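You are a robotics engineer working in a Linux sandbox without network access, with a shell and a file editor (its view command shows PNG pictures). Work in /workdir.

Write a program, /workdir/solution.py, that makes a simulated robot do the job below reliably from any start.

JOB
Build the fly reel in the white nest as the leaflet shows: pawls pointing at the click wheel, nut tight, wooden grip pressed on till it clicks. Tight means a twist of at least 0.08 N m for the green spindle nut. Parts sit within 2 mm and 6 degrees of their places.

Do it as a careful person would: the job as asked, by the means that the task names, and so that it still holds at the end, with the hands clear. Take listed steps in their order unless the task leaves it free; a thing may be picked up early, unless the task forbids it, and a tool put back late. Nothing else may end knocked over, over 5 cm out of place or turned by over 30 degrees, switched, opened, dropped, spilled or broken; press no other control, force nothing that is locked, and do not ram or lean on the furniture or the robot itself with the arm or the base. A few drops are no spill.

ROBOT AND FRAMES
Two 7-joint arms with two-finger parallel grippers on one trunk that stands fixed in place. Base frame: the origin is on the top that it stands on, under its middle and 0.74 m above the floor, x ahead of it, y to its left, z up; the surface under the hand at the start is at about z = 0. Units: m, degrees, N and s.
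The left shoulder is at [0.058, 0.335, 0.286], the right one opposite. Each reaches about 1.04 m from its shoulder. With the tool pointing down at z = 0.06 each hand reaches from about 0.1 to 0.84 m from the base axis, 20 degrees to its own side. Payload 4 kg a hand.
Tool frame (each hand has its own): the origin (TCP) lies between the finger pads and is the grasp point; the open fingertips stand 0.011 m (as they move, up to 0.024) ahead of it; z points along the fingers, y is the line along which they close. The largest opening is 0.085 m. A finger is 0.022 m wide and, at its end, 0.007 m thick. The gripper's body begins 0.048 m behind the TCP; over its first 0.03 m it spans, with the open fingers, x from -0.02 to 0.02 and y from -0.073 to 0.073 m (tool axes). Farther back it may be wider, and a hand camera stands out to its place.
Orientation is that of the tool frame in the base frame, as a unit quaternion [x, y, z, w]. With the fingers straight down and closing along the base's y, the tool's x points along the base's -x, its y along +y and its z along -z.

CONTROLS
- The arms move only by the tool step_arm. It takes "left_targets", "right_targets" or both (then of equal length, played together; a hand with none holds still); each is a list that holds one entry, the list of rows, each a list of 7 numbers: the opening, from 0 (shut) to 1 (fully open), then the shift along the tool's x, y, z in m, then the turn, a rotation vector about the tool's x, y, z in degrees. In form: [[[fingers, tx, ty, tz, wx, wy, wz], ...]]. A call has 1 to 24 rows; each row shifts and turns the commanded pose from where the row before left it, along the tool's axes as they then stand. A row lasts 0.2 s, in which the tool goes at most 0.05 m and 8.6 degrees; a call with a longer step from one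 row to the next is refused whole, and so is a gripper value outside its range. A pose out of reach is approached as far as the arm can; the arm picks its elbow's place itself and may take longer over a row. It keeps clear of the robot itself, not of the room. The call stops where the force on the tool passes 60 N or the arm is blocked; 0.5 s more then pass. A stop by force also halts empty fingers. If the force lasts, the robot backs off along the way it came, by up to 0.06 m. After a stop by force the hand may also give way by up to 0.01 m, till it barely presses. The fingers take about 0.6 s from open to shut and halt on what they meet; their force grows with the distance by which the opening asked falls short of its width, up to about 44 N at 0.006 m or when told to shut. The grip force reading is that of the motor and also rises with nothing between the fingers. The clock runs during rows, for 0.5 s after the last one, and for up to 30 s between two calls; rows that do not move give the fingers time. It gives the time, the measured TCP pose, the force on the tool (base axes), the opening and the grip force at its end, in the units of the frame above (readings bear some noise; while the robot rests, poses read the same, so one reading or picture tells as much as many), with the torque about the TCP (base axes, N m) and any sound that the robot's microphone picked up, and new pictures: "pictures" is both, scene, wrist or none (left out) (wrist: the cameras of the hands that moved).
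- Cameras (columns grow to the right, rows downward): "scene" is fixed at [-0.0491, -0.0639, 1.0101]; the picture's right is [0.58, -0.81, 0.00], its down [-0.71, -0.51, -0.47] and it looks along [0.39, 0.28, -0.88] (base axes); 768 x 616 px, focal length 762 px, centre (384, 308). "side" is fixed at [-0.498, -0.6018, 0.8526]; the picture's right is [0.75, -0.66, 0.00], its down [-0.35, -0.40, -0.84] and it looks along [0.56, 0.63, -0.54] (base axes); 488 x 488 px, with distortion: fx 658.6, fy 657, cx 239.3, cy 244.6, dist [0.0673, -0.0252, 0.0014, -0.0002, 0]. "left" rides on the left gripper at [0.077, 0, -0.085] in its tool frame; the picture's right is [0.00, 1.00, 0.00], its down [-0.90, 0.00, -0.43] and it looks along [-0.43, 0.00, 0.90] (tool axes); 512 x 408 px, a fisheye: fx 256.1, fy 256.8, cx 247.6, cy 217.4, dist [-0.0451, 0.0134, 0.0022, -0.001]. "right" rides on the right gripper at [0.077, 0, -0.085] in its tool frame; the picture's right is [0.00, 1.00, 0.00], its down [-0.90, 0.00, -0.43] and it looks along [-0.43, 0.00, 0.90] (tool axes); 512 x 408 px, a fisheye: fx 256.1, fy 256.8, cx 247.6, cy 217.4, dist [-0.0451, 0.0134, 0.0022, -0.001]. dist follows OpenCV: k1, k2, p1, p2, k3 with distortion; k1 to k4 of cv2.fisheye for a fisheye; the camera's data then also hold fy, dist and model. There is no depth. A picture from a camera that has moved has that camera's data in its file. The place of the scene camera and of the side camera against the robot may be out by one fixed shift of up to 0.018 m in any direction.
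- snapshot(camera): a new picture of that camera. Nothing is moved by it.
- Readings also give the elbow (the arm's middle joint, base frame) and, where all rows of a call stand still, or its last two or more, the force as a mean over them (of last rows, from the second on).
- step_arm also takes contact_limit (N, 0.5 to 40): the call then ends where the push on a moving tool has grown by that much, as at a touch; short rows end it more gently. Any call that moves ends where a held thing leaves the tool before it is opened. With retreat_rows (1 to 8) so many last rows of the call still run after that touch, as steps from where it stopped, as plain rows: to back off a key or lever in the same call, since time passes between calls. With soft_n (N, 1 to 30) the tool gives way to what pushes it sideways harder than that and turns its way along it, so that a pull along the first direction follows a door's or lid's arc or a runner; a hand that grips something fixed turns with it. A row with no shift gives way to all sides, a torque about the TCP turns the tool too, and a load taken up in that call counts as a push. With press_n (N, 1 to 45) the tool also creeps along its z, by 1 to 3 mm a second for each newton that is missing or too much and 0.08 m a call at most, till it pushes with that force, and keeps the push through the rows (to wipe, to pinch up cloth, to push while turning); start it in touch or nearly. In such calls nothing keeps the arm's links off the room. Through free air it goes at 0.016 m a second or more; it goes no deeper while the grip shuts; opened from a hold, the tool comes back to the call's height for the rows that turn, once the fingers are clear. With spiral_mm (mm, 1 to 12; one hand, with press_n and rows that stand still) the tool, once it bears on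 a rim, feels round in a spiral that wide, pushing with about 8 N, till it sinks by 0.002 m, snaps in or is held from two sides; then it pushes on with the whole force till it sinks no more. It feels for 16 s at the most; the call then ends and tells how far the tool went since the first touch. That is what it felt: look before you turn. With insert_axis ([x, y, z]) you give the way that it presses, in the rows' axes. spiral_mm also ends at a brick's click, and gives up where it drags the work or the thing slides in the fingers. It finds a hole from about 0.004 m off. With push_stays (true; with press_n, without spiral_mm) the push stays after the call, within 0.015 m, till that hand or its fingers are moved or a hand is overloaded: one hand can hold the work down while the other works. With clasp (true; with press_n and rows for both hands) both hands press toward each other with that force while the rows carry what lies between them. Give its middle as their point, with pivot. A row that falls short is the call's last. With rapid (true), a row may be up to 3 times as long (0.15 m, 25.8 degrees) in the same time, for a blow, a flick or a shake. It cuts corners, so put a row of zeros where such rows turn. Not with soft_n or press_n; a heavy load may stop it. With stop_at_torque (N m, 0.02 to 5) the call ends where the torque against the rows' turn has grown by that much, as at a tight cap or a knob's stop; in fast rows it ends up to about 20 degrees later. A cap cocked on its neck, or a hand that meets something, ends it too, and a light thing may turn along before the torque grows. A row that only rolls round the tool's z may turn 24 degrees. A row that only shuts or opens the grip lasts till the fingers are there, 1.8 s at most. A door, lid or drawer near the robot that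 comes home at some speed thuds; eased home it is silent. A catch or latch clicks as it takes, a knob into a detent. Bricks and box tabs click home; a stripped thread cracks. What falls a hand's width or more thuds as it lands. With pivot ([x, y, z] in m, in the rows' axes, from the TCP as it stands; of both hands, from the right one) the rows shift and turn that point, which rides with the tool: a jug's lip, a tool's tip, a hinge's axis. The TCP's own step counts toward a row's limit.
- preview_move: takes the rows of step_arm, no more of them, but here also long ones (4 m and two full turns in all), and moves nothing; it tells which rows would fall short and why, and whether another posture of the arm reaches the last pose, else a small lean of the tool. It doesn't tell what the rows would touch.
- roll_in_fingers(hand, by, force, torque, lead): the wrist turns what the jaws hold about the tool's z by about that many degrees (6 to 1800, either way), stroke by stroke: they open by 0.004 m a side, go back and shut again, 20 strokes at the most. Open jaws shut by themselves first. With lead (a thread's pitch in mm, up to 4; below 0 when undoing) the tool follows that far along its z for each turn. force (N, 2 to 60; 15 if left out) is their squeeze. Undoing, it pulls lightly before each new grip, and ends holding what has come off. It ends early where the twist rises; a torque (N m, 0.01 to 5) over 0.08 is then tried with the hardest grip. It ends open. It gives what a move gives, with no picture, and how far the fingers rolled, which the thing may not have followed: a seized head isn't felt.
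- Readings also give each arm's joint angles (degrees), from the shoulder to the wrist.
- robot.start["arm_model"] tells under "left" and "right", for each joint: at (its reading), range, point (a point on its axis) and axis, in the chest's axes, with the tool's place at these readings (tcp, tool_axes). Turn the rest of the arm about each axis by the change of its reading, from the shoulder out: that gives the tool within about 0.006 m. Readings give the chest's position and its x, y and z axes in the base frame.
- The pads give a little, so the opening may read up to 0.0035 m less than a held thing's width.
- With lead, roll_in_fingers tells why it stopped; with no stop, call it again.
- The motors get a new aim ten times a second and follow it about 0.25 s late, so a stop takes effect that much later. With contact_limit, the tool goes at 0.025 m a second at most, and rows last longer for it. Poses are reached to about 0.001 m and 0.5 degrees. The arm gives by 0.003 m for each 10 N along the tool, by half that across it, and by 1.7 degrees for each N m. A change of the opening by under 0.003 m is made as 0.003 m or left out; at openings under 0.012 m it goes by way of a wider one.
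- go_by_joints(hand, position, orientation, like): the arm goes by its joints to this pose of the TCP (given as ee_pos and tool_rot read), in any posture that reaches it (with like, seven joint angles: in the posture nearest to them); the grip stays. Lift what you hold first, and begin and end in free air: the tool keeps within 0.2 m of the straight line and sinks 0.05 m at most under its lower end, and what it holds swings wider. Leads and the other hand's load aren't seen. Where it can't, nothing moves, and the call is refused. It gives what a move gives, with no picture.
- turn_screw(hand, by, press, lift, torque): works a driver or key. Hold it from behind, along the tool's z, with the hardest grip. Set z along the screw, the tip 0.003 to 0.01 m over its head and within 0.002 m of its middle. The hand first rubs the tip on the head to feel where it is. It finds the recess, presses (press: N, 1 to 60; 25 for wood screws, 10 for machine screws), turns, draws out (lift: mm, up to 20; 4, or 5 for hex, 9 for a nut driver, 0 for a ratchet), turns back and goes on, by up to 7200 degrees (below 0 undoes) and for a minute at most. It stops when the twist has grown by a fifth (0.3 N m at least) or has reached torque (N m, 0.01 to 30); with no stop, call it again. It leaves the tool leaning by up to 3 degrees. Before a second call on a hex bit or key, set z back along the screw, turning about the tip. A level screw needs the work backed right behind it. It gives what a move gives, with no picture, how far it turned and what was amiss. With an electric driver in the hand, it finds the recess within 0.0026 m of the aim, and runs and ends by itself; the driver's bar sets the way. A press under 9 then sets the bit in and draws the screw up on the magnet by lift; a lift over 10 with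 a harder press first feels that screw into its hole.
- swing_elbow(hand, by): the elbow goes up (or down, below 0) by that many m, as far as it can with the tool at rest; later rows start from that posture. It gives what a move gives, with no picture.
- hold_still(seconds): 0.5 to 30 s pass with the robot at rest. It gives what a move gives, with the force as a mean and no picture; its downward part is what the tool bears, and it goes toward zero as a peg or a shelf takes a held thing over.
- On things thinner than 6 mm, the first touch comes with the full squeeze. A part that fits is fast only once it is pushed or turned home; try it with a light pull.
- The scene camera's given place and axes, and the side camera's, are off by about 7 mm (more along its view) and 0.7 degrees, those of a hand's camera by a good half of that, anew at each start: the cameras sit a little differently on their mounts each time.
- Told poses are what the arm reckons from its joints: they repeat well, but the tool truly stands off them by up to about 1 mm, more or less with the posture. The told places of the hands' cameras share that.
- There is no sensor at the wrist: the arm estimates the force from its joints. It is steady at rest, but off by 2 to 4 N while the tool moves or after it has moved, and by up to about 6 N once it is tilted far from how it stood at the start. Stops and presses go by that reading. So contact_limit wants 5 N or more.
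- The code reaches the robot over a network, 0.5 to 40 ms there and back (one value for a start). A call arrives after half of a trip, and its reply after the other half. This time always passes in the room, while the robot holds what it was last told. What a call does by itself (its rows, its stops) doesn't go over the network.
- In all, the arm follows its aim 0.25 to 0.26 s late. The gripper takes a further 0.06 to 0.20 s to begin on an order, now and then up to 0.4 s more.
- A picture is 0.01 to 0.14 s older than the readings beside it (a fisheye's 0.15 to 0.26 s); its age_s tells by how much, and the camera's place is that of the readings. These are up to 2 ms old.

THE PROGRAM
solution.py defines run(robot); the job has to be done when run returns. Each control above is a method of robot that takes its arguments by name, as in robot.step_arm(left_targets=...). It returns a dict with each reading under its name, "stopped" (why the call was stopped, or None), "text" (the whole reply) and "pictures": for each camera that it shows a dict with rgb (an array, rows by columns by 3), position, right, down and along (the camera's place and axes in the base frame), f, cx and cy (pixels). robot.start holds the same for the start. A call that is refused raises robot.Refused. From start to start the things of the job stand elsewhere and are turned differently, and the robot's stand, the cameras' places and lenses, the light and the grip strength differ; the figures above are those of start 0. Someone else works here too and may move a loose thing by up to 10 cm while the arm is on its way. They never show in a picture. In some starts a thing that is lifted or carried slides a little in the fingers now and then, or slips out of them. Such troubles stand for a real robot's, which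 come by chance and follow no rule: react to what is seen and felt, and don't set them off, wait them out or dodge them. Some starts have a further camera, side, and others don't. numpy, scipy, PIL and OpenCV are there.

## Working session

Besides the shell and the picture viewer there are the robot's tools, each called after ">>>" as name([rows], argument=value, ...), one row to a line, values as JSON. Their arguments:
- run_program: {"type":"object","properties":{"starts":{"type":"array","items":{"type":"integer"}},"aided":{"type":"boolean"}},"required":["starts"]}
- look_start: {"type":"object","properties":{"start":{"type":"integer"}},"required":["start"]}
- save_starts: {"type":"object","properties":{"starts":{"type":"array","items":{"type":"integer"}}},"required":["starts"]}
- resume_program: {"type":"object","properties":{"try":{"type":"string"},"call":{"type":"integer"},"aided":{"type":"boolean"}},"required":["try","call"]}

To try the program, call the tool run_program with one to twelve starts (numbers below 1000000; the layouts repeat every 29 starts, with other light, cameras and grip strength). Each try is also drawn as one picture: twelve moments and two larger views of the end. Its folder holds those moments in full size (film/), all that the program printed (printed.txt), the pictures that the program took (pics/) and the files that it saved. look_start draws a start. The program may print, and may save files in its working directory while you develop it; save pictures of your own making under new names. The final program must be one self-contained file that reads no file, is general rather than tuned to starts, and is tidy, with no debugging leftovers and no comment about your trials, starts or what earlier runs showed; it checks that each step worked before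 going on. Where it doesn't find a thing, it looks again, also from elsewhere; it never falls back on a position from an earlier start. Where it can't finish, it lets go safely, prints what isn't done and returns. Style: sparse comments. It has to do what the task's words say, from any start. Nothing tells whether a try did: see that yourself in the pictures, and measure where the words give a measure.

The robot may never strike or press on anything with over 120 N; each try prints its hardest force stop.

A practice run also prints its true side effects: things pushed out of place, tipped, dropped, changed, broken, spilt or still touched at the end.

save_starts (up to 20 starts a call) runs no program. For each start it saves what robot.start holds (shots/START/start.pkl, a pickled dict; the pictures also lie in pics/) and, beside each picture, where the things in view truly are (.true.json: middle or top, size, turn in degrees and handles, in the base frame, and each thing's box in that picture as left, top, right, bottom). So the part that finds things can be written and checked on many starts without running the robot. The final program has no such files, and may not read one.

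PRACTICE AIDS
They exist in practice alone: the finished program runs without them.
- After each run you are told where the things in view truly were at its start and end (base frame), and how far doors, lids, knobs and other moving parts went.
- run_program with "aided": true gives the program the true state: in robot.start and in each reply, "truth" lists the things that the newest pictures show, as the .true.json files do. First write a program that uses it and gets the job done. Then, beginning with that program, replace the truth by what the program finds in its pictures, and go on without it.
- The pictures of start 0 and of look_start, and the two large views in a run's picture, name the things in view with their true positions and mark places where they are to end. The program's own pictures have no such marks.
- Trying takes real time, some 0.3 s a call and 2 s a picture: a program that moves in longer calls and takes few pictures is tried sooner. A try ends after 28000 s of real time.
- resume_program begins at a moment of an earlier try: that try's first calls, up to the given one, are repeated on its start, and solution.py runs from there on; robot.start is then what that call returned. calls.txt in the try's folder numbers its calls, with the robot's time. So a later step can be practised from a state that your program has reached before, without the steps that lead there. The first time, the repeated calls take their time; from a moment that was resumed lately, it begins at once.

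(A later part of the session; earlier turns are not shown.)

```bash
cd /workdir && ls && cat mk.sh && cat patch_drop.py && wc -l src/*.py
```

```text
cal1.py
camlib.py
devlib.py
dv.py
ed.py
exp.py
feas.py
final_v1.py
geo1.py
kv.py
mk.sh
nests.json
nests.py
nl.py
nuts.pkl
nutstat.py
patch_drop.py
pawls.pkl
pawlstat.py
pc.py
pics
pv.py
pw.py
runs
shots
solution.py
sp.py
spool_views.pkl
src
src_v1
src_v10
src_v11
src_v2
src_v3
src_v4
src_v5
src_v6
src_v7
src_v8
src_v9
st.py
start0
sv.py
t.py
t1.py
t2.py
t3.py
tl.py
v
x_drop.py
x_lay.py
x_miss.py
x_nut.py
x_pawl.py
x_tip.py
z.py
#!/bin/sh
# mk.sh | mk.sh final | mk.sh resume RUN STATE
cd /workdir
if [ "$1" = final ]; then cat src/a_core.py src/b_parts.py src/c_cell.py src/d_job.py | grep -v '# dev$' > solution.py
else cat src/a_core.py src/b_parts.py src/c_cell.py src/dev_keep.py src/d_job.py > solution.py; fi
if [ "$1" = resume ]; then python3 - "$2" "$3" <<'PY'
import sys,glob,pickle,base64,zlib
f=sorted(glob.glob(f'runs/{sys.argv[1]}*/states.pkl'))[-1]
label,n,b=pickle.load(open(f,'rb'))[int(sys.argv[2])]
open('solution.py','a').write(f'\nRESUME=({n},{base64.b64encode(zlib.compress(b))!r})\n')
print('resume',f.split('/')[1],'call',n,label)
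PY
fi
python3 -c "import solution" && wc -l solution.py
_lower, _settle, _check = Job.lower, Job.settle, Job.check_pawls
DONE = set(); RNG = np.random.default_rng()
def let_slip(self):
    g = self.grasp; arm = g.arm
    DONE.add(len(self.built))
    spool = g.part.kind is SPOOL
    d = RNG.uniform(0, 0.016 if g.part.kind is not NUT else 0.012); off = toward(RNG.uniform(0, 360)) * (0.002 if spool else RNG.uniform(0, 0.0005))
    goal = raised(arm.aim, -d).shifted(off)
    if spool: goal = nudged(goal, np.r_[0, 0, 0, toward(RNG.uniform(0, 360)) * 0.1])
    arm.move(goal, step=0.003, contact_limit=TOUCH)
    arm.jaws(g.width + 0.004); arm.jaws(0.0, look=True)
    print('The test drop', g.part.kind.name, round(d * 1000), [(t['centre'], t['tilt']) for t in arm.reply['truth'] if g.part.kind.name in t['name'].split()[-1] and flat(t['centre'] - self.nest.p) < 0.07])
    arm.move(hand_pose(arm.aim.p - off, hand_angles(arm.aim)[0]))
def lower(self, pose, touch=TOUCH):
    if self.grasp.over_pin and len(self.built) not in DONE:
        let_slip(self); return 0.03
    return _lower(self, pose, touch)
def settle(self, arm, goal, mark):
    if self.grasp and len(self.built) not in DONE: return let_slip(self)
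    _settle(self, arm, goal, mark)
def check(self):
    if 'p' not in DONE:
        DONE.add('p')
        frame, pawl = self.built[0], self.built[2]
        place = min(PINNED[PAWL], key=lambda place: flat((frame.pose @ place).p - pawl.pose.p))
        print('The test turn', self.aim_pawl(pawl, place @ placed([0, 0, 0], 14), -14))
    _check(self)
Job.lower, Job.settle, Job.check_pawls = lower, settle, check
  421 src/a_core.py
  338 src/b_parts.py
  333 src/c_cell.py
  727 src/d_job.py
   38 src/dev_exp.py
   74 src/dev_keep.py
   15 src/dev_survey.py
 1946 total
```

```bash
cd /workdir && cat src/d_job.py | sed -n 1,520p
```

```text
TOUCH = 7
LEANS = (0, -15, 15, -30, 30, -45, 45)


@dataclass
class Hold:
    """The hand's pose in a part's axes, the width between the fingers, and how unhandy that is."""
    pose: Pose
    width: float
    cost: float = 0.0
    room: float = 0.012

    @property
    def opening(self):
        return self.width + self.room


@dataclass
class Grasp:
    """A part in the fingers, with its pose in the hand's axes."""
    arm: Arm
    part: Part
    held: Pose
    width: float
    pin: Pose = None

    @property
    def empty(self):
        return self.arm.width < self.width - 0.005 or 'left the tool' in str(self.arm.reply['stopped'])

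    @property
    def over_pin(self):
        return bool(self.pin) and flat(self.arm.pose @ self.held.p - self.pin.p) < 0.004


def plain_hold(kind, side, lean):
    """A leaning hand takes the part near the fingertips' low corner."""
    pose = hand_pose([0, 0, 0], side, lean)
    low = 1.0 if lean >= 0 else -1.0
    z = kind.hold_z if not lean or kind.hold_z > 0.01 else 0.0013
    corner = [kind.hold_x, kind.hold_y, z] + low * toward(side) * max(0.011 * (1 - abs(lean) / 35), -0.002)
    corner -= kind.hold_back * toward(side) * np.sign(toward(side)[0]) * (not lean)
    cost = abs(lean) / 15 + abs(wrap(side - kind.sides[0])) / 200 * (len(kind.sides) < 24)
    return Hold(pose.shifted(corner - pose @ [0.011 * low, 0, tip_reach(kind.width)]), kind.width, cost)


def plain_holds(kind, leans=(0,)):
    return [plain_hold(kind, side, lean) for lean in leans for side in kind.sides]


def tilted(hold, lean):
    """The hold with the hand tipped a little about the fingertips' edge, which helps at the ends of the arm's reach."""
    edge = UP * (hold.pose.p[2] - tip_reach(hold.width))
    turn = Rotation.from_rotvec(math.radians(lean) * hold.pose.R[:, 1]).as_matrix()
    return replace(hold, pose=Pose(edge, turn) @ hold.pose.shifted(-edge), cost=hold.cost + 3)


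def spare_holds(kind):
    """Holds that will do to get a part out of a tight place: leaning, off centre, high, narrow or elsewhere on it."""
    small = kind.radius < 0.02
    sides = (0, 15, -15, 30, -30) if kind is PAWL else kind.sides
    ways = [replace(kind, hold_back=0.0, sides=sorted({(side + turn) % 360 for side in sides for turn in (0, 180)}))]
    if small and kind.turns:
        usual = 90 * (90 in kind.sides)
        along = kind.points @ toward(usual)
        x, y, _ = toward(usual) * (along.min() + along.max()) / 2
        crosswise = (90 - usual, 270 - usual)
        ways.append(replace(ways[0], width=np.ptp(along), hold_x=x, hold_y=y, hold_z=0.002, sides=crosswise))
    if kind is SPRING:
        ways += [replace(kind, width=0.0016, hold_x=x * MM, hold_z=0.002, sides=(0, 180)) for x in (15, 25, 32, 38)]
    holds = []
    for way in ways:
        leaning = plain_holds(way, LEANS[1:] if small else LEANS[1:5])
        variants = list(itertools.product(plain_holds(way), (0, -0.007, 0.007), {0, max(0, 0.0055 - way.hold_z)}))
        variants += itertools.product(leaning, [0], {0, 0.003 * kind.turns * small})
        unusual = (way is not ways[0]) + 3 * (way.width > 0.04)
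        for (hold, x, z), room in itertools.product(variants, (0.012, 0.004)):
            cost = hold.cost + 200 * abs(x) + 1000 * z + 400 * (0.012 - room) + unusual
            holds.append(Hold(raised(hold.pose @ placed([x, 0, 0]), z), hold.width, cost, room))
    return holds


def carry_height(kind):
    return TRAVEL_Z + max(0.0, kind.hold_z - 0.005)


class Handler(Cell):
    """Picks parts up, carries them and puts them down."""

    def __init__(self, robot):
        super().__init__(robot)
        self.grasp = None

    def options(self, arm, part, targets, holds, limit):
        """Holds and targets for this arm, the handiest first."""
        points = self.obstacles(part)
        away = np.linalg.norm((points - part.pose.p)[:, :2], axis=1)
        neighbours = points[(away > part.kind.radius) & (away < 0.06)]
        picks = []
        for hold in holds:
            pick = part.pose @ hold.pose
            tried = sum(np.linalg.norm(pick.p - old.p) < 0.006 and np.trace(pick.R.T @ old.R) > 2.95
                        for old in part.failed)
            cost = hold.cost + 4 * tried + 10 * pinches(pick, hold.opening, hold.width, neighbours)
            cost += 5 * hidden(pick, part.pose.p + UP * part.kind.top, points)
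            picks.append((cost + self.awkward(arm, pick, hold.opening, points), hold))
        found = []
        for cost, hold in sorted((pick for pick in picks if pick[0] < limit), key=lambda pick: pick[0])[:24]:
            twist = arm.twist(part.pose @ hold.pose)
            cost += abs(twist - arm.twist(arm.aim)) / 600
            puts = [cost + self.awkward(arm, put, hold.width + 0.006, points) + abs(arm.twist(put) - twist) / 300
                    for put in (target @ hold.pose for target in targets)]
            handy = [i for i in np.argsort(puts)[:3] if puts[i] < limit]
            found += [(puts[handy[0]] + 1.5 * arm.parked, hold, handy)] if handy else []
        return sorted(found, key=lambda option: option[0])

    def workable(self, arm, part, targets, options):
        """The first of the options that the arm can go through."""
        height = carry_height(part.kind)
        for _, hold, handy in options:
            arm.opening = hold.opening
            pick = part.pose @ hold.pose
            way = self.route(arm, pick, height)
            for i in handy if arm.can_follow(way) else []:
                if arm.can_follow(way + self.route(arm, targets[i] @ hold.pose, height, pick)):
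                    print('plan', part.kind.name, arm.side, np.round(hand_angles(pick)), np.round(hand_angles(targets[i] @ hold.pose)), hold.pose.p * 1000, round(hold.width * 1000), round(_, 1), np.round(arm.joints))  # dev
                    return arm, hold, i
        return None

    def plan(self, part, targets, holds, limit):
        """An arm, a hold and a target's index such that the part can be both taken and put."""
        options = {arm: self.options(arm, part, targets, holds, limit) for arm in self.arms}
        for arm in sorted(filter(options.get, self.arms), key=lambda arm: options[arm][0][0]):
            self.use(arm)
            found = self.workable(arm, part, targets, options[arm])
            if not found and arm.pose.p[2] < 0.3:
                self.stand_by(arm)
                found = self.workable(arm, part, targets, options[arm])
            if found:
                return found
        return None

    def lose(self, part, why, fell=True):
        self.grasp = None
        self.parts = []
        if fell or part.failed:
            self.fallen.add(part.kind.name)
        raise Again(why)

    def straddle(self, arm, part, hold):
        """Brings the open fingers down on either side of the part, looking twice on the way."""
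        kind, expected = part.kind, part.pose
        clear = kind.bulk[:, 2].max() - kind.hold_z + 0.008
        arm.opening = hold.width + 0.012
        seen = []
        for near in (False, True):
            pick = part.pose @ hold.pose
            view = (arm.look(raised(pick, clear), contact_limit=TOUCH) if near else
                    self.travel(arm, overhead(pick, carry_height(kind)), carry_height(kind)))
            seen.append(self.find_again(part, view, near))
            keep(view, 'take', part.kind, part.pose)  # dev
            if near and not seen[-1]:
                self.mirages += [] if seen[0] else [part]
                self.lose(part, 'it was not where it had been seen', False)
            if not kind.turns:
                part.pose = placed(part.pose.p, expected.yaw)
            moved = expected.inv() @ part.pose
            if part.kind is not kind or flat(moved.p) > 0.008 or abs(moved.yaw) > 20:
                part.haunts.append(Part(kind, expected))
                raise Again('it lay elsewhere')
        pick = part.pose @ hold.pose
        part.failed.append(pick)
        part.view = None
        if hold.opening < arm.opening:
            arm.jaws(hold.opening)
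        arm.move(Pose(at_height(pick.p, arm.aim.p[2]), pick.R), pick, step=0.004, contact_limit=TOUCH)
        lag = arm.pose.p[2] - pick.p[2]
        if abs(lag) > 0.0006 and not arm.reply['stopped'] and arm.force[2] < 2.5:
            arm.move(raised(arm.aim, -lag), contact_limit=TOUCH)
        print('  down', (arm.pose.p - pick.p) * 1000, bool(arm.reply['stopped']), arm.force)  # dev
        if arm.pose.p[2] > pick.p[2] + 0.002:
            raise Again('the fingers met something')

    def take(self, arm, part, hold):
        """Grips the part where it lies and notes its pose in the hand's axes."""
        self.straddle(arm, part, hold)
        arm.jaws(0.0, look=True)
        view = arm.view()
        pose, score = self.fit_held(part, view, part.pose, 0.003)
        keep(view, 'closed', part.kind, pose)  # dev
        held = view.hand.inv() @ pose
        print('  closed', arm.width, round(score, 2), (hold.pose @ held).p * 1000, round((hold.pose @ held).yaw, 1))  # dev
        if abs(arm.width - hold.width) > min(0.0026, 0.7 * hold.width) or score < 0.08:
            arm.jaws(hold.opening)
            raise Again('the fingers did not get it')
        part.pose, part.score = pose, score
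        part.failed.pop()
        part.haunts.clear()
        self.grasp = Grasp(arm, part, held, hold.width)

    def fit_held(self, part, view, expected, span):
        near, far = (fit(part.kind, [view], expected, reach, 10, backlit=True) for reach in (0.0004, span))
        pose, score = far if far[1] > 1.25 * near[1] + 0.02 else near
        return unturned(pose, expected) if part.kind is PAWL else pose, score

    def check_width(self):
        """A part that slips out right over its pin most likely lands on it, so that step goes on to its own check."""
        if self.grasp.empty and not self.grasp.over_pin:
            self.lose(self.grasp.part, 'it slipped out of the fingers')

    def check_hold(self, view):
        """Looks at how the part sits in the fingers; gives less than 1 if it has stayed put."""
        part, held = self.grasp.part, self.grasp.held
        pose, score = self.fit_held(part, view, view.hand @ held, 0.006)
        keep(view, 'hover', part.kind, pose)  # dev
        now = view.hand.inv() @ pose
        slid = held.inv() @ now
        print('  carried', self.grasp.arm.width, round(score, 2), slid.p * 1000, round(slid.yaw, 1))  # dev
        self.check_width()
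        amiss = max(flat(slid.p) / (0.0012 + 0.02 * part.kind.radius), abs(slid.yaw) / 8,
                    min(0.45 * part.score, 0.2) / max(score, 0.01))
        if amiss < 1:
            self.grasp.held = now
        return amiss

    def carry(self, over):
        """Takes the held part to this pose and gives the picture from there."""
        arm, part = self.grasp.arm, self.grasp.part
        goal, height = over @ self.grasp.held.inv(), carry_height(part.kind)
        arm.move(raised(arm.aim, 0.012), step=0.006)
        self.check_width()
        there = arm.move(*self.route(arm, goal, height), look=True)
        self.check_width()
        return arm.view() if there else self.travel(arm, goal, height)

    def carry_firmly(self, over):
        part, view = self.grasp.part, self.carry(over)
        # A slide that shows again after a fresh grip is more likely a trick of the light.
        if not self.grasp.empty and self.check_hold(view) > 1 + part.slides:
            part.slides += 1
            raise Again('it slid in the fingers')
        return view

    def lower(self, pose, touch=TOUCH):
        """Lowers the held part towards the pose till it touches; gives how far above the pose it stopped."""
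        arm = self.grasp.arm
        goal = pose @ self.grasp.held.inv()
        arm.move(Pose(at_height(goal.p, arm.aim.p[2] - 0.002), goal.R), rest=1)
        arm.move(goal, step=0.003, contact_limit=touch)
        print('  lowered', (arm.pose.p - goal.p) * 1000, bool(arm.reply['stopped']), arm.force, arm.heard)  # dev
        self.check_width()
        return arm.pose.p[2] - goal.p[2]

    def settle(self, arm, goal, mark):
        """Sets the hand right on the goal, going by a part in view."""
        if not arm.move(raised(goal, 0.003), step=0.003, rest=1):
            return
        tips, shift, lags = UP * tip_reach(arm.width), np.zeros(3), []
        for k in range(30):
            view = arm.look(goal.shifted(shift), loaded=True)
            seen = polish(mark.kind, view, fit(mark.kind, [view], mark.pose, 0.0015)[0])
            off = view.hand @ tips - goal @ tips - seen.p + mark.pose.p
            if flat(off) < (0.25 + 0.01 * k) * MM:
                break
            # The joints move by small jerks, so aims round the goal are tried.
            lags.append(off - shift)
            shift = 0.5 * MM * (toward(137.5 * k) + k % 3 / 2 * UP) - np.mean(lags, axis=0)
        print('   settle', k, off * 1000)  # dev

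    def let_go(self, room=0.006):
        arm = self.grasp.arm
        arm.ease()
        arm.jaws(self.grasp.width + room)
        self.grasp = None

    def step_back(self, arm, rise=0.04):
        return arm.look(raised(arm.aim, 0.01), raised(arm.aim, rise))

    def set_down(self, target, kind=None):
        """Stands the held part on the table; kind and target tell how it stands there."""
        arm, part = self.grasp.arm, self.grasp.part
        self.check_hold(self.carry(raised(target, 0.02)))
        self.lower(raised(target, -0.003), 5)
        self.let_go()
        part.pose = placed(at_height(target @ (UP * part.kind.radius), 0)) if kind else target
        part.kind = kind or part.kind
        view = self.step_back(arm)
        keep(view, 'down', part.kind, part.pose)  # dev
        if not self.find_again(part, view, not kind):
            self.lose(part, 'it did not stay where it was put')

    def free_spots(self, part):
        """Poses on clear table, in easy reach of both arms if that can be."""
        points = np.vstack([self.obstacles(part), self.around])
        points = points[points[:, 2] < 0.07, :2]
        spots = self.nest @ block(range(-200, 101, 15), range(-270, 271, 15), [0])
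        room = cKDTree(points).query(spots[:, :2])[0] - part.kind.extent
        arms = sum(np.abs(np.linalg.norm((spots - arm.shoulder)[:, :2], axis=1) - 0.48) < 0.19 for arm in self.arms)
        good = (room > 0.012) & (arms > 0) & (np.abs(self.nest.inv() @ spots).max(1) > 0.07)
        for post in self.posts:
            good &= np.linalg.norm((spots - post)[:, :2], axis=1) > 0.19
        cost = (np.linalg.norm(spots - part.pose.p, axis=1) + np.linalg.norm(spots - self.nest.p, axis=1)
                - 5 * np.minimum(room, 0.045) - 0.3 * arms)
        chosen = []
        for p in spots[good][cost[good].argsort()]:
            if len(chosen) < 5 and all(flat(p - other) > 0.05 for other in chosen):
                chosen.append(p)
        return [placed(p, yaw) for p in chosen for yaw in range(0, 360, 30)]

    def set_aside(self):
        """Puts the held part down on clear table, or else back where it came from."""
        arm, part, hold = self.grasp.arm, self.grasp.part, self.grasp.held.inv()
        points, height = self.obstacles(part), carry_height(part.kind)

        def cost(put):
            way, turn = flat(put @ self.grasp.held.p - arm.aim.p), abs(arm.twist(put) - arm.twist(arm.aim))
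            return self.awkward(arm, put, self.grasp.width + 0.012, points) + 10 * way + turn / 300

        handy = sorted(self.free_spots(part), key=lambda free: cost(free @ hold))[:6]
        good = (free for free in handy
                if cost(free @ hold) < 20 and arm.can_follow(self.route(arm, free @ hold, height)))
        self.set_down(next(good, part.pose))

    def fetch(self, part, targets, holds):
        """Brings a part that lies awkwardly to a clear spot from which one of the holds takes it to a target."""
        points = self.obstacles(part)
        puts = [(hold.cost + min(self.awkward(arm, goal @ hold.pose, hold.width + 0.006, points) for goal in targets),
                 arm, hold) for arm in self.arms for hold in holds]
        least = min(put[0] for put in puts)
        spots = [free for free in self.free_spots(part) if all(flat(free.p - old) > 0.02 for old in part.stops)
                 and any(cost < least + 2 and self.awkward(arm, free @ hold.pose, hold.opening, points) < 1
                         for cost, arm, hold in puts)]
        plan = spots and self.plan(part, spots, spare_holds(part.kind), 20)
        if not plan and self.mistaken(part):
            raise Trouble(f'the {part.kind.name} lies out of reach')
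        if not plan:
            self.mirages.append(part)
            self.lose(part, 'it seemed to lie out of reach', False)
        arm, hold, i = plan
        self.take(arm, part, hold)
        self.set_down(spots[i])
        part.stops.append(part.pose.p)
        raise Again('it had to be moved first')

    def plan_or_fetch(self, part, targets, holds):
        return not self.perched(part) and self.plan(part, targets, holds, 10) or self.fetch(part, targets, holds)

    def pick_for(self, part, targets, holds):
        """Takes the part in a way that suits one of the targets; gives that target's index."""
        arm, hold, i = self.plan_or_fetch(part, targets, holds)
        self.take(arm, part, hold)
        return i

    def stand_up(self, part):
        kind = part.kind
        lean, shift, turn, result = kind.righting
        tilt = Pose(-UP * (kind.points @ rot_y(-turn).T)[:, 2].min(), rot_y(-turn))
        targets = [free @ tilt for free in self.free_spots(part)]
        hold = plain_hold(replace(kind, hold_x=kind.hold_x + shift), kind.sides[0], lean)
        self.set_down(targets[self.pick_for(part, targets, [replace(hold, cost=1.5)])], result)
        raise Again('it had to be stood up first')

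    def tip_over(self, part):
        """Draws a pawl or spring that lies on its side over onto its face, with a fingertip on its top edge."""
        upright, ends = AS_LAID_OUT[part.kind.name], [raised(part.pose, -0.006)]
        aside = (9.5, 8.5, 10.2, 7.8)[len(part.failed)] * MM
        holds = [hold for x in (aside, -aside)
                 for hold in plain_holds(replace(part.kind, hold_x=x, hold_z=upright.width + 0.002))]
        arm, hold, _ = self.plan_or_fetch(part, ends, holds)
        self.straddle(arm, part, hold)
        ahead = -np.sign(hold.pose.p[0]) * part.pose.R[:, 0]
        arm.move(raised(arm.aim, -0.004), step=0.001, rest=1, contact_limit=TOUCH)
        print('  on edge', arm.pose.p[2] * 1000 - 24, arm.force)  # dev
        arm.move(raised(arm.aim, -0.002).shifted(0.011 * ahead), step=0.001, rest=1, loaded=True)
        part.kind, part.pose = upright, part.pose.shifted(0.01 * ahead) @ placed([0, 0, 0], 90)
        view = self.step_back(arm)
        keep(view, 'down', part.kind, part.pose)  # dev
        if not self.find_again(part, view):
            self.lose(part, 'it got away')
        raise Again('it had to be tipped over first')

    def poise(self, arm, top, gap):
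        """Brings the fingertips, this far apart, just over the height top."""
        arm.move(Pose(at_height(arm.aim.p, top + tip_reach(gap) + 0.003), arm.aim.R))
        arm.spread(gap)

    def lay_fingers_on(self, arm, top):
        """Sets the shut fingertips on this point of a part, to draw it along by friction."""
        touch = Pose(top + UP * tip_reach(0.0), arm.aim.R)
        arm.jaws(0.0)
        arm.move(raised(touch, 0.02), raised(touch, 0.004))
        arm.move(raised(touch, -0.0025), step=0.002, contact_limit=12)
        print('  touched', (arm.pose.p - touch.p) * 1000, bool(arm.reply['stopped']), arm.force)  # dev

    def drag_round(self, arm, top, pivot, by):
        """Turns a part about an upright axis."""
        self.lay_fingers_on(arm, top)
        n = math.ceil(abs(by) / 5)
        arm.move(*(placed(pivot, by * (k + 1) / n) @ placed(-pivot) @ arm.aim for k in range(n)), rest=2, loaded=True)


ORDER = [FRAME, WHEEL, PAWL, PAWL, SPRING, SPRING, BEARING, SPACER, BEARING, SPOOL, NUT, GRIP]

# Heights over the frame's underside, and for the grip over the spool's.
SPINDLE_TOP = 60.6 * MM
PIN_TOP = 13.5 * MM
STACK = {1: 5.3 * MM, 6: 12.5 * MM, 7: 20.5 * MM, 8: 34.5 * MM, 9: 15 * MM}
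HUB_TOP = 36 * MM
SPOOL_TURN = -90
NUT_START, NUT_SEAT, PITCH = 58.5 * MM, 52.7 * MM, 0.9 * MM
GRIP_SEAT, GRIP_PIN_TOP = 27.5 * MM, 40 * MM
PINNED = {kind: [place, HALF_TURN @ place]
          for kind, place in ((PAWL, placed(PAWL_PIN + UP * FLOOR, 90)), (SPRING, placed(SPRING_POST + UP * FLOOR)))}
NARROW = 3.3 * MM  # how far the fingers can open between a pawl and the pins beside it


def any_turn(p):
    return [placed(p, yaw) for yaw in range(0, 360, 15)]


class Job(Handler):
    """The leaflet's steps."""

    def locate(self, base, view):
        """Updates the pose of the frame or the spool, unless it is mostly hidden."""
        pose, score = fit(base.kind, [view], base.pose, 0.003, 2 if base.kind is FRAME else 12)
        keep(view, 'base', base.kind, pose)  # dev
        print('  base', (base.pose.inv() @ pose).p[:2] * 1000, round(wrap(pose.yaw - base.pose.yaw), 2), round(score, 2))  # dev
        if score > 0.17 and base.kind is FRAME:
            # Against the small parts, the frame's outline fits a little too far from the camera.
            base.pose = pose.shifted(0.0007 * toward(hand_angles(view.hand)[0]))
        elif score > 0.17:
            base.pose = pin_side(view, pose)

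    def deeper(self, part):
        """A pawl or spring is taken lower if it got away or fell; upside down, its upper edge gives no hold."""
        return 0.002 * (part.kind in PINNED and (part.kind.name in self.fallen or bool(part.failed)))

    def bring(self, part, base, places, tip):
        """Fetches a part and holds it over the pin whose tip is at this height; gives its place there."""
        guided = {PAWL: 0.005, SPRING: 0.003}.get(part.kind, MM) + self.deeper(part)
        holds = plain_holds(replace(part.kind, hold_z=part.kind.hold_z - self.deeper(part)))
        holds += [tilted(hold, lean) for hold in holds for lean in (-6, 6) if part.kind in PINNED]
        place = places[self.pick_for(part, [raised(base.pose @ place, guided) for place in places], holds)]
        self.grasp.pin = base.pose @ place
        view = self.carry_firmly(raised(self.grasp.pin, tip - place.p[2] + 0.012))
        if part.kind is not SPOOL:
            before = base.pose @ place.p
            self.locate(base, view)
            if flat(base.pose @ place.p - before) > 0.012:
                raise Again('its pin is elsewhere')
        return place

    def thread(self, part, base, places, tip, drop=-0.002):
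        """Lowers a part over its pin; gives its place and how far above it it stopped."""
        place = self.bring(part, base, places, tip)
        grasp, seat, missed = self.grasp, base.pose @ place, tip - place.p[2] - 0.0025
        arm = grasp.arm
        arm.heard = ''
        high = 0.0 if grasp.empty else self.lower(raised(seat, drop)) + drop
        if high > (0.02 if part.kind is SPOOL else missed) and not grasp.empty:
            arm.feel_round()
            high = (arm.pose @ grasp.held).p[2] - seat.p[2]
            if high > missed and not grasp.empty:
                raise Again('it missed its pin')
            arm.move(raised(arm.aim, drop - high), step=0.003, contact_limit=TOUCH)
            high = (arm.pose @ grasp.held).p[2] - seat.p[2]
        if grasp.empty:
            print(f'The {part.kind.name} slipped out over its pin.')
            high = tip - place.p[2]
        return place, high

    def inspect(self, part, base, place, view):
        """Finds the part that was put at this place; gives how far off it is, in m and degrees."""
        part.pose, part.score = fit(part.kind, [view], base.pose @ place, 0.003, 15)
        if part.kind.sharp:
            part.pose = polish(part.kind, view, part.pose)
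        off = (base.pose @ place).inv() @ part.pose
        keep(view, 'placed', part.kind, part.pose)  # dev
        print('  placed', off.p[:2] * 1000, round(off.yaw, 1), round(part.score, 2))  # dev
        return (flat(off.p), off.yaw) if part.score > 0.5 * part.kind.least else (math.inf, 0.0)

    def put_frame(self, part):
        self.pick_for(part, [self.nest @ placed(SEAT)], plain_holds(FRAME, LEANS[:5]))
        arm, seat = self.grasp.arm, self.nest @ placed(SEAT)
        self.carry_firmly(raised(seat, 0.025))
        if self.lower(raised(seat, -0.003)) > 0.0055:
            raise Again('it met the pegs')
        self.let_go()
        off, turn = self.inspect(part, Part(FRAME, self.nest), placed(SEAT), self.step_back(arm, 0.05))
        if off > 0.002 or abs(turn) > 4:
            raise Again('it did not settle between the pegs')

    def straighten(self, arm, upright):
        """Draws the hub of a spool that is cocked on its bearing over into the spindle's line."""
        view = self.step_back(arm, 0.03)
        tilts = [rot_z(side) @ rot_y(lean) @ rot_z(-side) for side in range(0, 360, 20) for lean in (3, 9, 15)]
        pose, _ = max((fit(SPOOL, [view], Pose(upright.p, tilt @ upright.R), 0.003, 12) for tilt in tilts),
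                      key=lambda found: found[1])
        keep(view, 'cocked', SPOOL, pose); print('  cocked', (pose @ (UP * HUB_TOP) - upright.p) * 1000, _)  # dev
        self.lay_fingers_on(arm, pose @ (UP * (HUB_TOP + 0.002)))
        arm.move(Pose(at_height(upright.p, arm.aim.p[2] - 0.004), arm.aim.R), step=0.0015, rest=2, loaded=True)

    def press_home(self, arm, part, seat, high):
        """Pushes a part down the spindle with a fingertip on either side; gives how far above its seat it ends."""
        top = seat.p[2] + (HUB_TOP if part.kind is SPOOL else part.kind.top)
        for _ in range(4):
            self.poise(arm, top + high, np.clip(part.kind.width - 0.006, 0.01, 0.014))
            missing = arm.press(top, lambda missing, gain, push: missing < 0.0013 and gain < MM and push > 12)
            arm.jaws(part.kind.width + 0.008, look=True)
            if missing < 0.002:
                return missing
            if part.kind is SPOOL:
                self.straighten(arm, raised(seat, missing))
                continue
            pose, score = fit(part.kind, [arm.view()], raised(seat, missing), 0.003)
            across = arm.aim.R[:, 1]
            print('  stuck', (pose.p - arm.aim.p) @ arm.aim.R * 1000, score)  # dev
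```

```bash
cd /workdir && sed -n 520,730p src/d_job.py; ./mk.sh resume 096_start157 12; cat patch_drop.py >> solution.py; echo "DONE.add('p')" >> solution.py
```

```text
            print('  stuck', (pose.p - arm.aim.p) @ arm.aim.R * 1000, score)  # dev
            arm.move(raised(arm.aim, 0.003))
            if score > 0.5 * part.kind.least:
                arm.move(arm.aim.shifted(across * (across @ (pose.p - arm.aim.p))))
        raise Trouble(f'the {part.kind.name} stays {missing / MM:.0f} mm above its seat')

    def put_on_spindle(self, part):
        frame, seat = self.built[0], UP * STACK[len(self.built)]
        places = [placed(seat, SPOOL_TURN)] if part.kind is SPOOL else any_turn(seat)
        place, high = self.thread(part, frame, places, SPINDLE_TOP)
        arm, tight = self.grasp.arm, high > 0.0015
        if tight and part.kind is BEARING:
            # Started while it is still held, it does not cock on the spindle.
            deepest = arm.aim.p[2] - 0.015
            arm.press((frame.pose @ seat)[2] + 0.006, lambda missing, gain, push: missing < 0 or arm.aim.p[2] < deepest)
        self.let_go()
        if tight or part.kind is BEARING:
            high = self.press_home(arm, part, frame.pose @ place, max(high, 0))
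        view = self.step_back(arm, 0.1 - arm.aim.p[2] + 0.02 * (part.kind is SPOOL))
        if part.kind is not SPOOL:
            self.locate(frame, view)
        seen = self.inspect(part, frame, place, view)[0] < 0.004
        if high < -0.003 or not (seen or part.kind in (BEARING, SPACER)):
            self.lose(part, 'it is not on the spindle')
        if not seen:
            part.pose = frame.pose @ place

    def put_on_pin(self, part):
        frame = self.built[0]
        places = [place for place in PINNED[part.kind]
                  if all(flat((frame.pose @ place).p - other.pose.p) > 0.005 for other in self.built)]
        drop = self.deeper(part) + (0.0005 if part.kind is PAWL else 0.002)
        place, _ = self.thread(part, frame, places, PIN_TOP, drop)
        arm = self.grasp.arm
        self.let_go(NARROW if part.kind is PAWL else 0.006)
        view = self.step_back(arm, 0.095 - arm.aim.p[2])
        self.locate(frame, view)
        off, turn = self.inspect(part, frame, place, view)
        if off > 0.0028:
            self.lose(part, 'it is not on its pin')
        if abs(self.aim_pawl(part, place, turn) if part.kind is PAWL else turn) > 4:
            raise Again('it does not point the right way')

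    def aim_pawl(self, pawl, place, turn):
        """Turns a pawl on its pin with the fingertips' corners till it points at the wheel; gives how far it is off."""
        frame = self.built[0]
        holds = [Hold(raised(plain_hold(PAWL, side, 30 if side > 90 else -30).pose, 0.003), PAWL.width, room=0.005)
                 for side in (165, 180, 150, 195, -25, 25)]
        for _ in range(3):
            plan = abs(turn) > 3 and self.plan(pawl, [frame.pose @ place], holds, 30)
            if not plan:
                break
            arm, hold, _ = plan
            self.travel(arm, overhead(pawl.pose @ hold.pose, TRAVEL_Z))
            self.inspect(pawl, frame, place, arm.look(raised(pawl.pose @ hold.pose, 0.012), contact_limit=TOUCH))
            pick = pawl.pose @ hold.pose
            self.settle(arm, raised(pick, 0.006), pawl)
            arm.move(pick, step=0.003, contact_limit=TOUCH)
            print('  regrip', (arm.pose.p - pick.p) * 1000, bool(arm.reply['stopped']), arm.force, arm.width)  # dev
            if arm.pose.p[2] < pick.p[2] + 0.0015:
                arm.jaws(0.0)
                arm.move(pawl.pose @ placed([0, 0, 0], -turn) @ hold.pose, rest=1, loaded=True)
                arm.jaws(hold.opening)
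            view = self.step_back(arm, 0.095 - arm.aim.p[2])
            self.locate(frame, view)
            turn = self.inspect(pawl, frame, place, view)[1]
        return turn

    def check_pawls(self):
        """A part that fell may have struck the pawls; the spool is about to cover them."""
        frame = self.built[0]
        views = [self.look_over(self.arms[1], frame.pose.p, z, azimuths=(0, 180, 30, -30)) for z in (0.12, 0.105, 0.09)]
        views = [view for view in views if view]
        for view in views[-1:]:
            self.locate(frame, view)
        for pawl in self.built[2:4] if views else []:
            place = min(PINNED[PAWL], key=lambda place: flat((frame.pose @ place).p - pawl.pose.p))
            seat = frame.pose @ place
            seen = [polish(PAWL, view, fit(PAWL, [view], seat, 0.003, 180)[0]) for view in views]
            pawl.pose = sorted(seen, key=lambda pose: wrap(pose.yaw - seat.yaw))[len(seen) // 2]
            turn = wrap(pawl.pose.yaw - seat.yaw)
            print('  pawl', [round(wrap(pose.yaw - seat.yaw), 1) for pose in seen])  # dev
            if abs(turn) > 5 and abs(self.aim_pawl(pawl, place, turn)) > 9:
                raise Trouble('a pawl no longer points at the click wheel')

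    def run_down(self, arm, on_thread):
        """Rolls the nut down the thread, following it; tells whether it came up tight after the whole way."""
        turned = 0.0
        for _ in range(10):
            sunk = min(turned / 360 * PITCH, NUT_START - NUT_SEAT)
            arm.move(hand_pose(on_thread - sunk * UP, hand_angles(arm.aim)[0]), step=0.003, contact_limit=12)
            was = arm.pose  # dev
            reply = self.robot.roll_in_fingers(hand=arm.side, by=600, force=15, torque=0.15, lead=PITCH / MM)
            arm.follow(reply)
            print('  rolled', extras(arm.reply), (arm.pose.p - was.p) * 1000, np.round(hand_angles(arm.pose)), arm.width, np.round(arm.joints))  # dev
            arm.jaws(NUT.width + 0.01)
            turned += reply.get('fingers rolled', 0)
            if any(word in str(reply['stopped']) for word in ('twist', 'nothing')):
                return 'twist' in reply['stopped'] and turned > 1200
        return False

    def put_nut(self, part):
        spool, below = self.built[-1], STACK[9]
        place = self.bring(part, spool, any_turn(UP * (NUT_START - below)), SPINDLE_TOP - below + 0.006)
        arm, view = self.grasp.arm, self.grasp.arm.view()
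        self.grasp.held = view.hand.inv() @ polish(NUT, view, view.hand @ self.grasp.held)
        on_thread = spool.pose @ place @ self.grasp.held.inv()
        if not self.grasp.empty:
            # If it took the thread in a firm grip, it would jolt the reel and swing the pawls.
            self.settle(arm, raised(on_thread, 0.0038), spool)
        print('  settled', (arm.pose.p - on_thread.p) * 1000); keep(arm.view(), 'release', NUT, arm.pose @ self.grasp.held); was = (arm.pose @ self.grasp.held).p  # dev
        self.let_go()
        if self.inspect(part, spool, place, arm.look(on_thread))[0] > 0.003:
            self.lose(part, 'it fell off the spindle')
        print('  snapped by', (part.pose.p - was) @ arm.pose.R * 1000)  # dev
        tight = self.run_down(arm, at_height(spool.pose.p, on_thread.p[2]))
        view = self.step_back(arm)
        self.locate(spool, view)
        if self.inspect(part, spool, placed(UP * (NUT_SEAT - below)), view)[0] > 0.006:
            self.lose(part, 'it fell off the spindle')
        if not tight:
            raise Trouble('the nut did not run down tight')

    def put_grip(self, part):
        spool = self.built[-2]
        place, high = self.thread(part, spool, any_turn(GRIP_PIN + UP * GRIP_SEAT), GRIP_PIN_TOP)
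        arm = self.grasp.arm
        self.let_go()
        top = (spool.pose @ place).p[2] + GRIP_LENGTH
        self.poise(arm, top + high, 0.0)
        arm.press(top, lambda missing, gain, push: 'snap' in arm.heard and gain < MM and push > 8)
        for _ in range(3):
            view = self.step_back(arm, 0.03)
            self.locate(spool, view)
            if self.inspect(part, spool, place, view)[0] > 0.004:
                self.lose(part, 'it is not on its pin')
            if 'snap' not in arm.heard:
                raise Trouble('the grip did not click')
            turn = wrap(self.built[0].pose.yaw + SPOOL_TURN - spool.pose.yaw)
            print('  spool off', turn)  # dev
            if abs(turn) < 1.6:
                break
            self.drag_round(arm, spool.pose @ (place.p + UP * GRIP_LENGTH), spool.pose.p, turn)

    def step(self, needed):
        kind = needed[0]
        if not any(part.kind.name == kind.name for part in self.parts):
            self.survey(needed)
        part = min((part for part in self.parts if part.kind.name == kind.name),
                   key=lambda part: flat(part.pose.p - self.nest.p))
        if len(part.failed) > 3 or len(part.haunts) > 3:
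            self.mirages += [part] + [old for old in part.haunts if flat(old.pose.p - part.pose.p) > 0.02]
            self.lose(part, 'it could not be gripped', False)
        if part.kind in (LYING_PAWL, LYING_SPRING):
            self.tip_over(part)
        if part.kind.righting:
            self.stand_up(part)
        if kind is SPOOL and self.fallen:
            self.check_pawls()
        steps = {FRAME: self.put_frame, PAWL: self.put_on_pin, SPRING: self.put_on_pin,
                 NUT: self.put_nut, GRIP: self.put_grip}
        steps.get(kind, self.put_on_spindle)(part)
        self.parts.remove(part)
        self.built.append(part)

    def build(self):
        self.seek_nest()
        while len(self.built) < len(ORDER):
            needed = ORDER[len(self.built):]
            for _ in range(16):
                try:
                    dump_job(self, needed[0].name)  # dev
                    if self.grasp:
                        self.set_aside()
                    self.step(needed)
                    break
                except Again as why:
                    print(f'The {needed[0].name} once more: {why}.')
            else:
                raise Trouble(f'the {needed[0].name} could not be fitted')

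    def withdraw(self):
        """Frees the hands and takes them away from the work."""
        if self.grasp:
            try:
                self.set_aside()
            except Again as why:
                print(f'While putting the part down: {why}.')
        if self.grasp:
            arm = self.grasp.arm
            arm.move(Pose(at_height(arm.aim.p, 0.02), arm.aim.R), step=0.004, contact_limit=TOUCH)
            self.let_go()
        for arm in self.arms:
            self.park(arm)


def run(robot):
    robot = Counted(robot)  # dev
    job = Job(robot)
    if load_job(job): job.seek_nest = lambda: None  # dev
    try:
        job.build()
        print('The fly reel is built.')
    except (Trouble, robot.Refused) as trouble:
        print(f'Not done: {trouble}. Still to fit:', ', '.join(kind.name for kind in ORDER[len(job.built):]))
    finally:  # dev
        dev_end()  # dev
    job.withdraw()
resume 096_start157 call 365 spool
1895 solution.py
```

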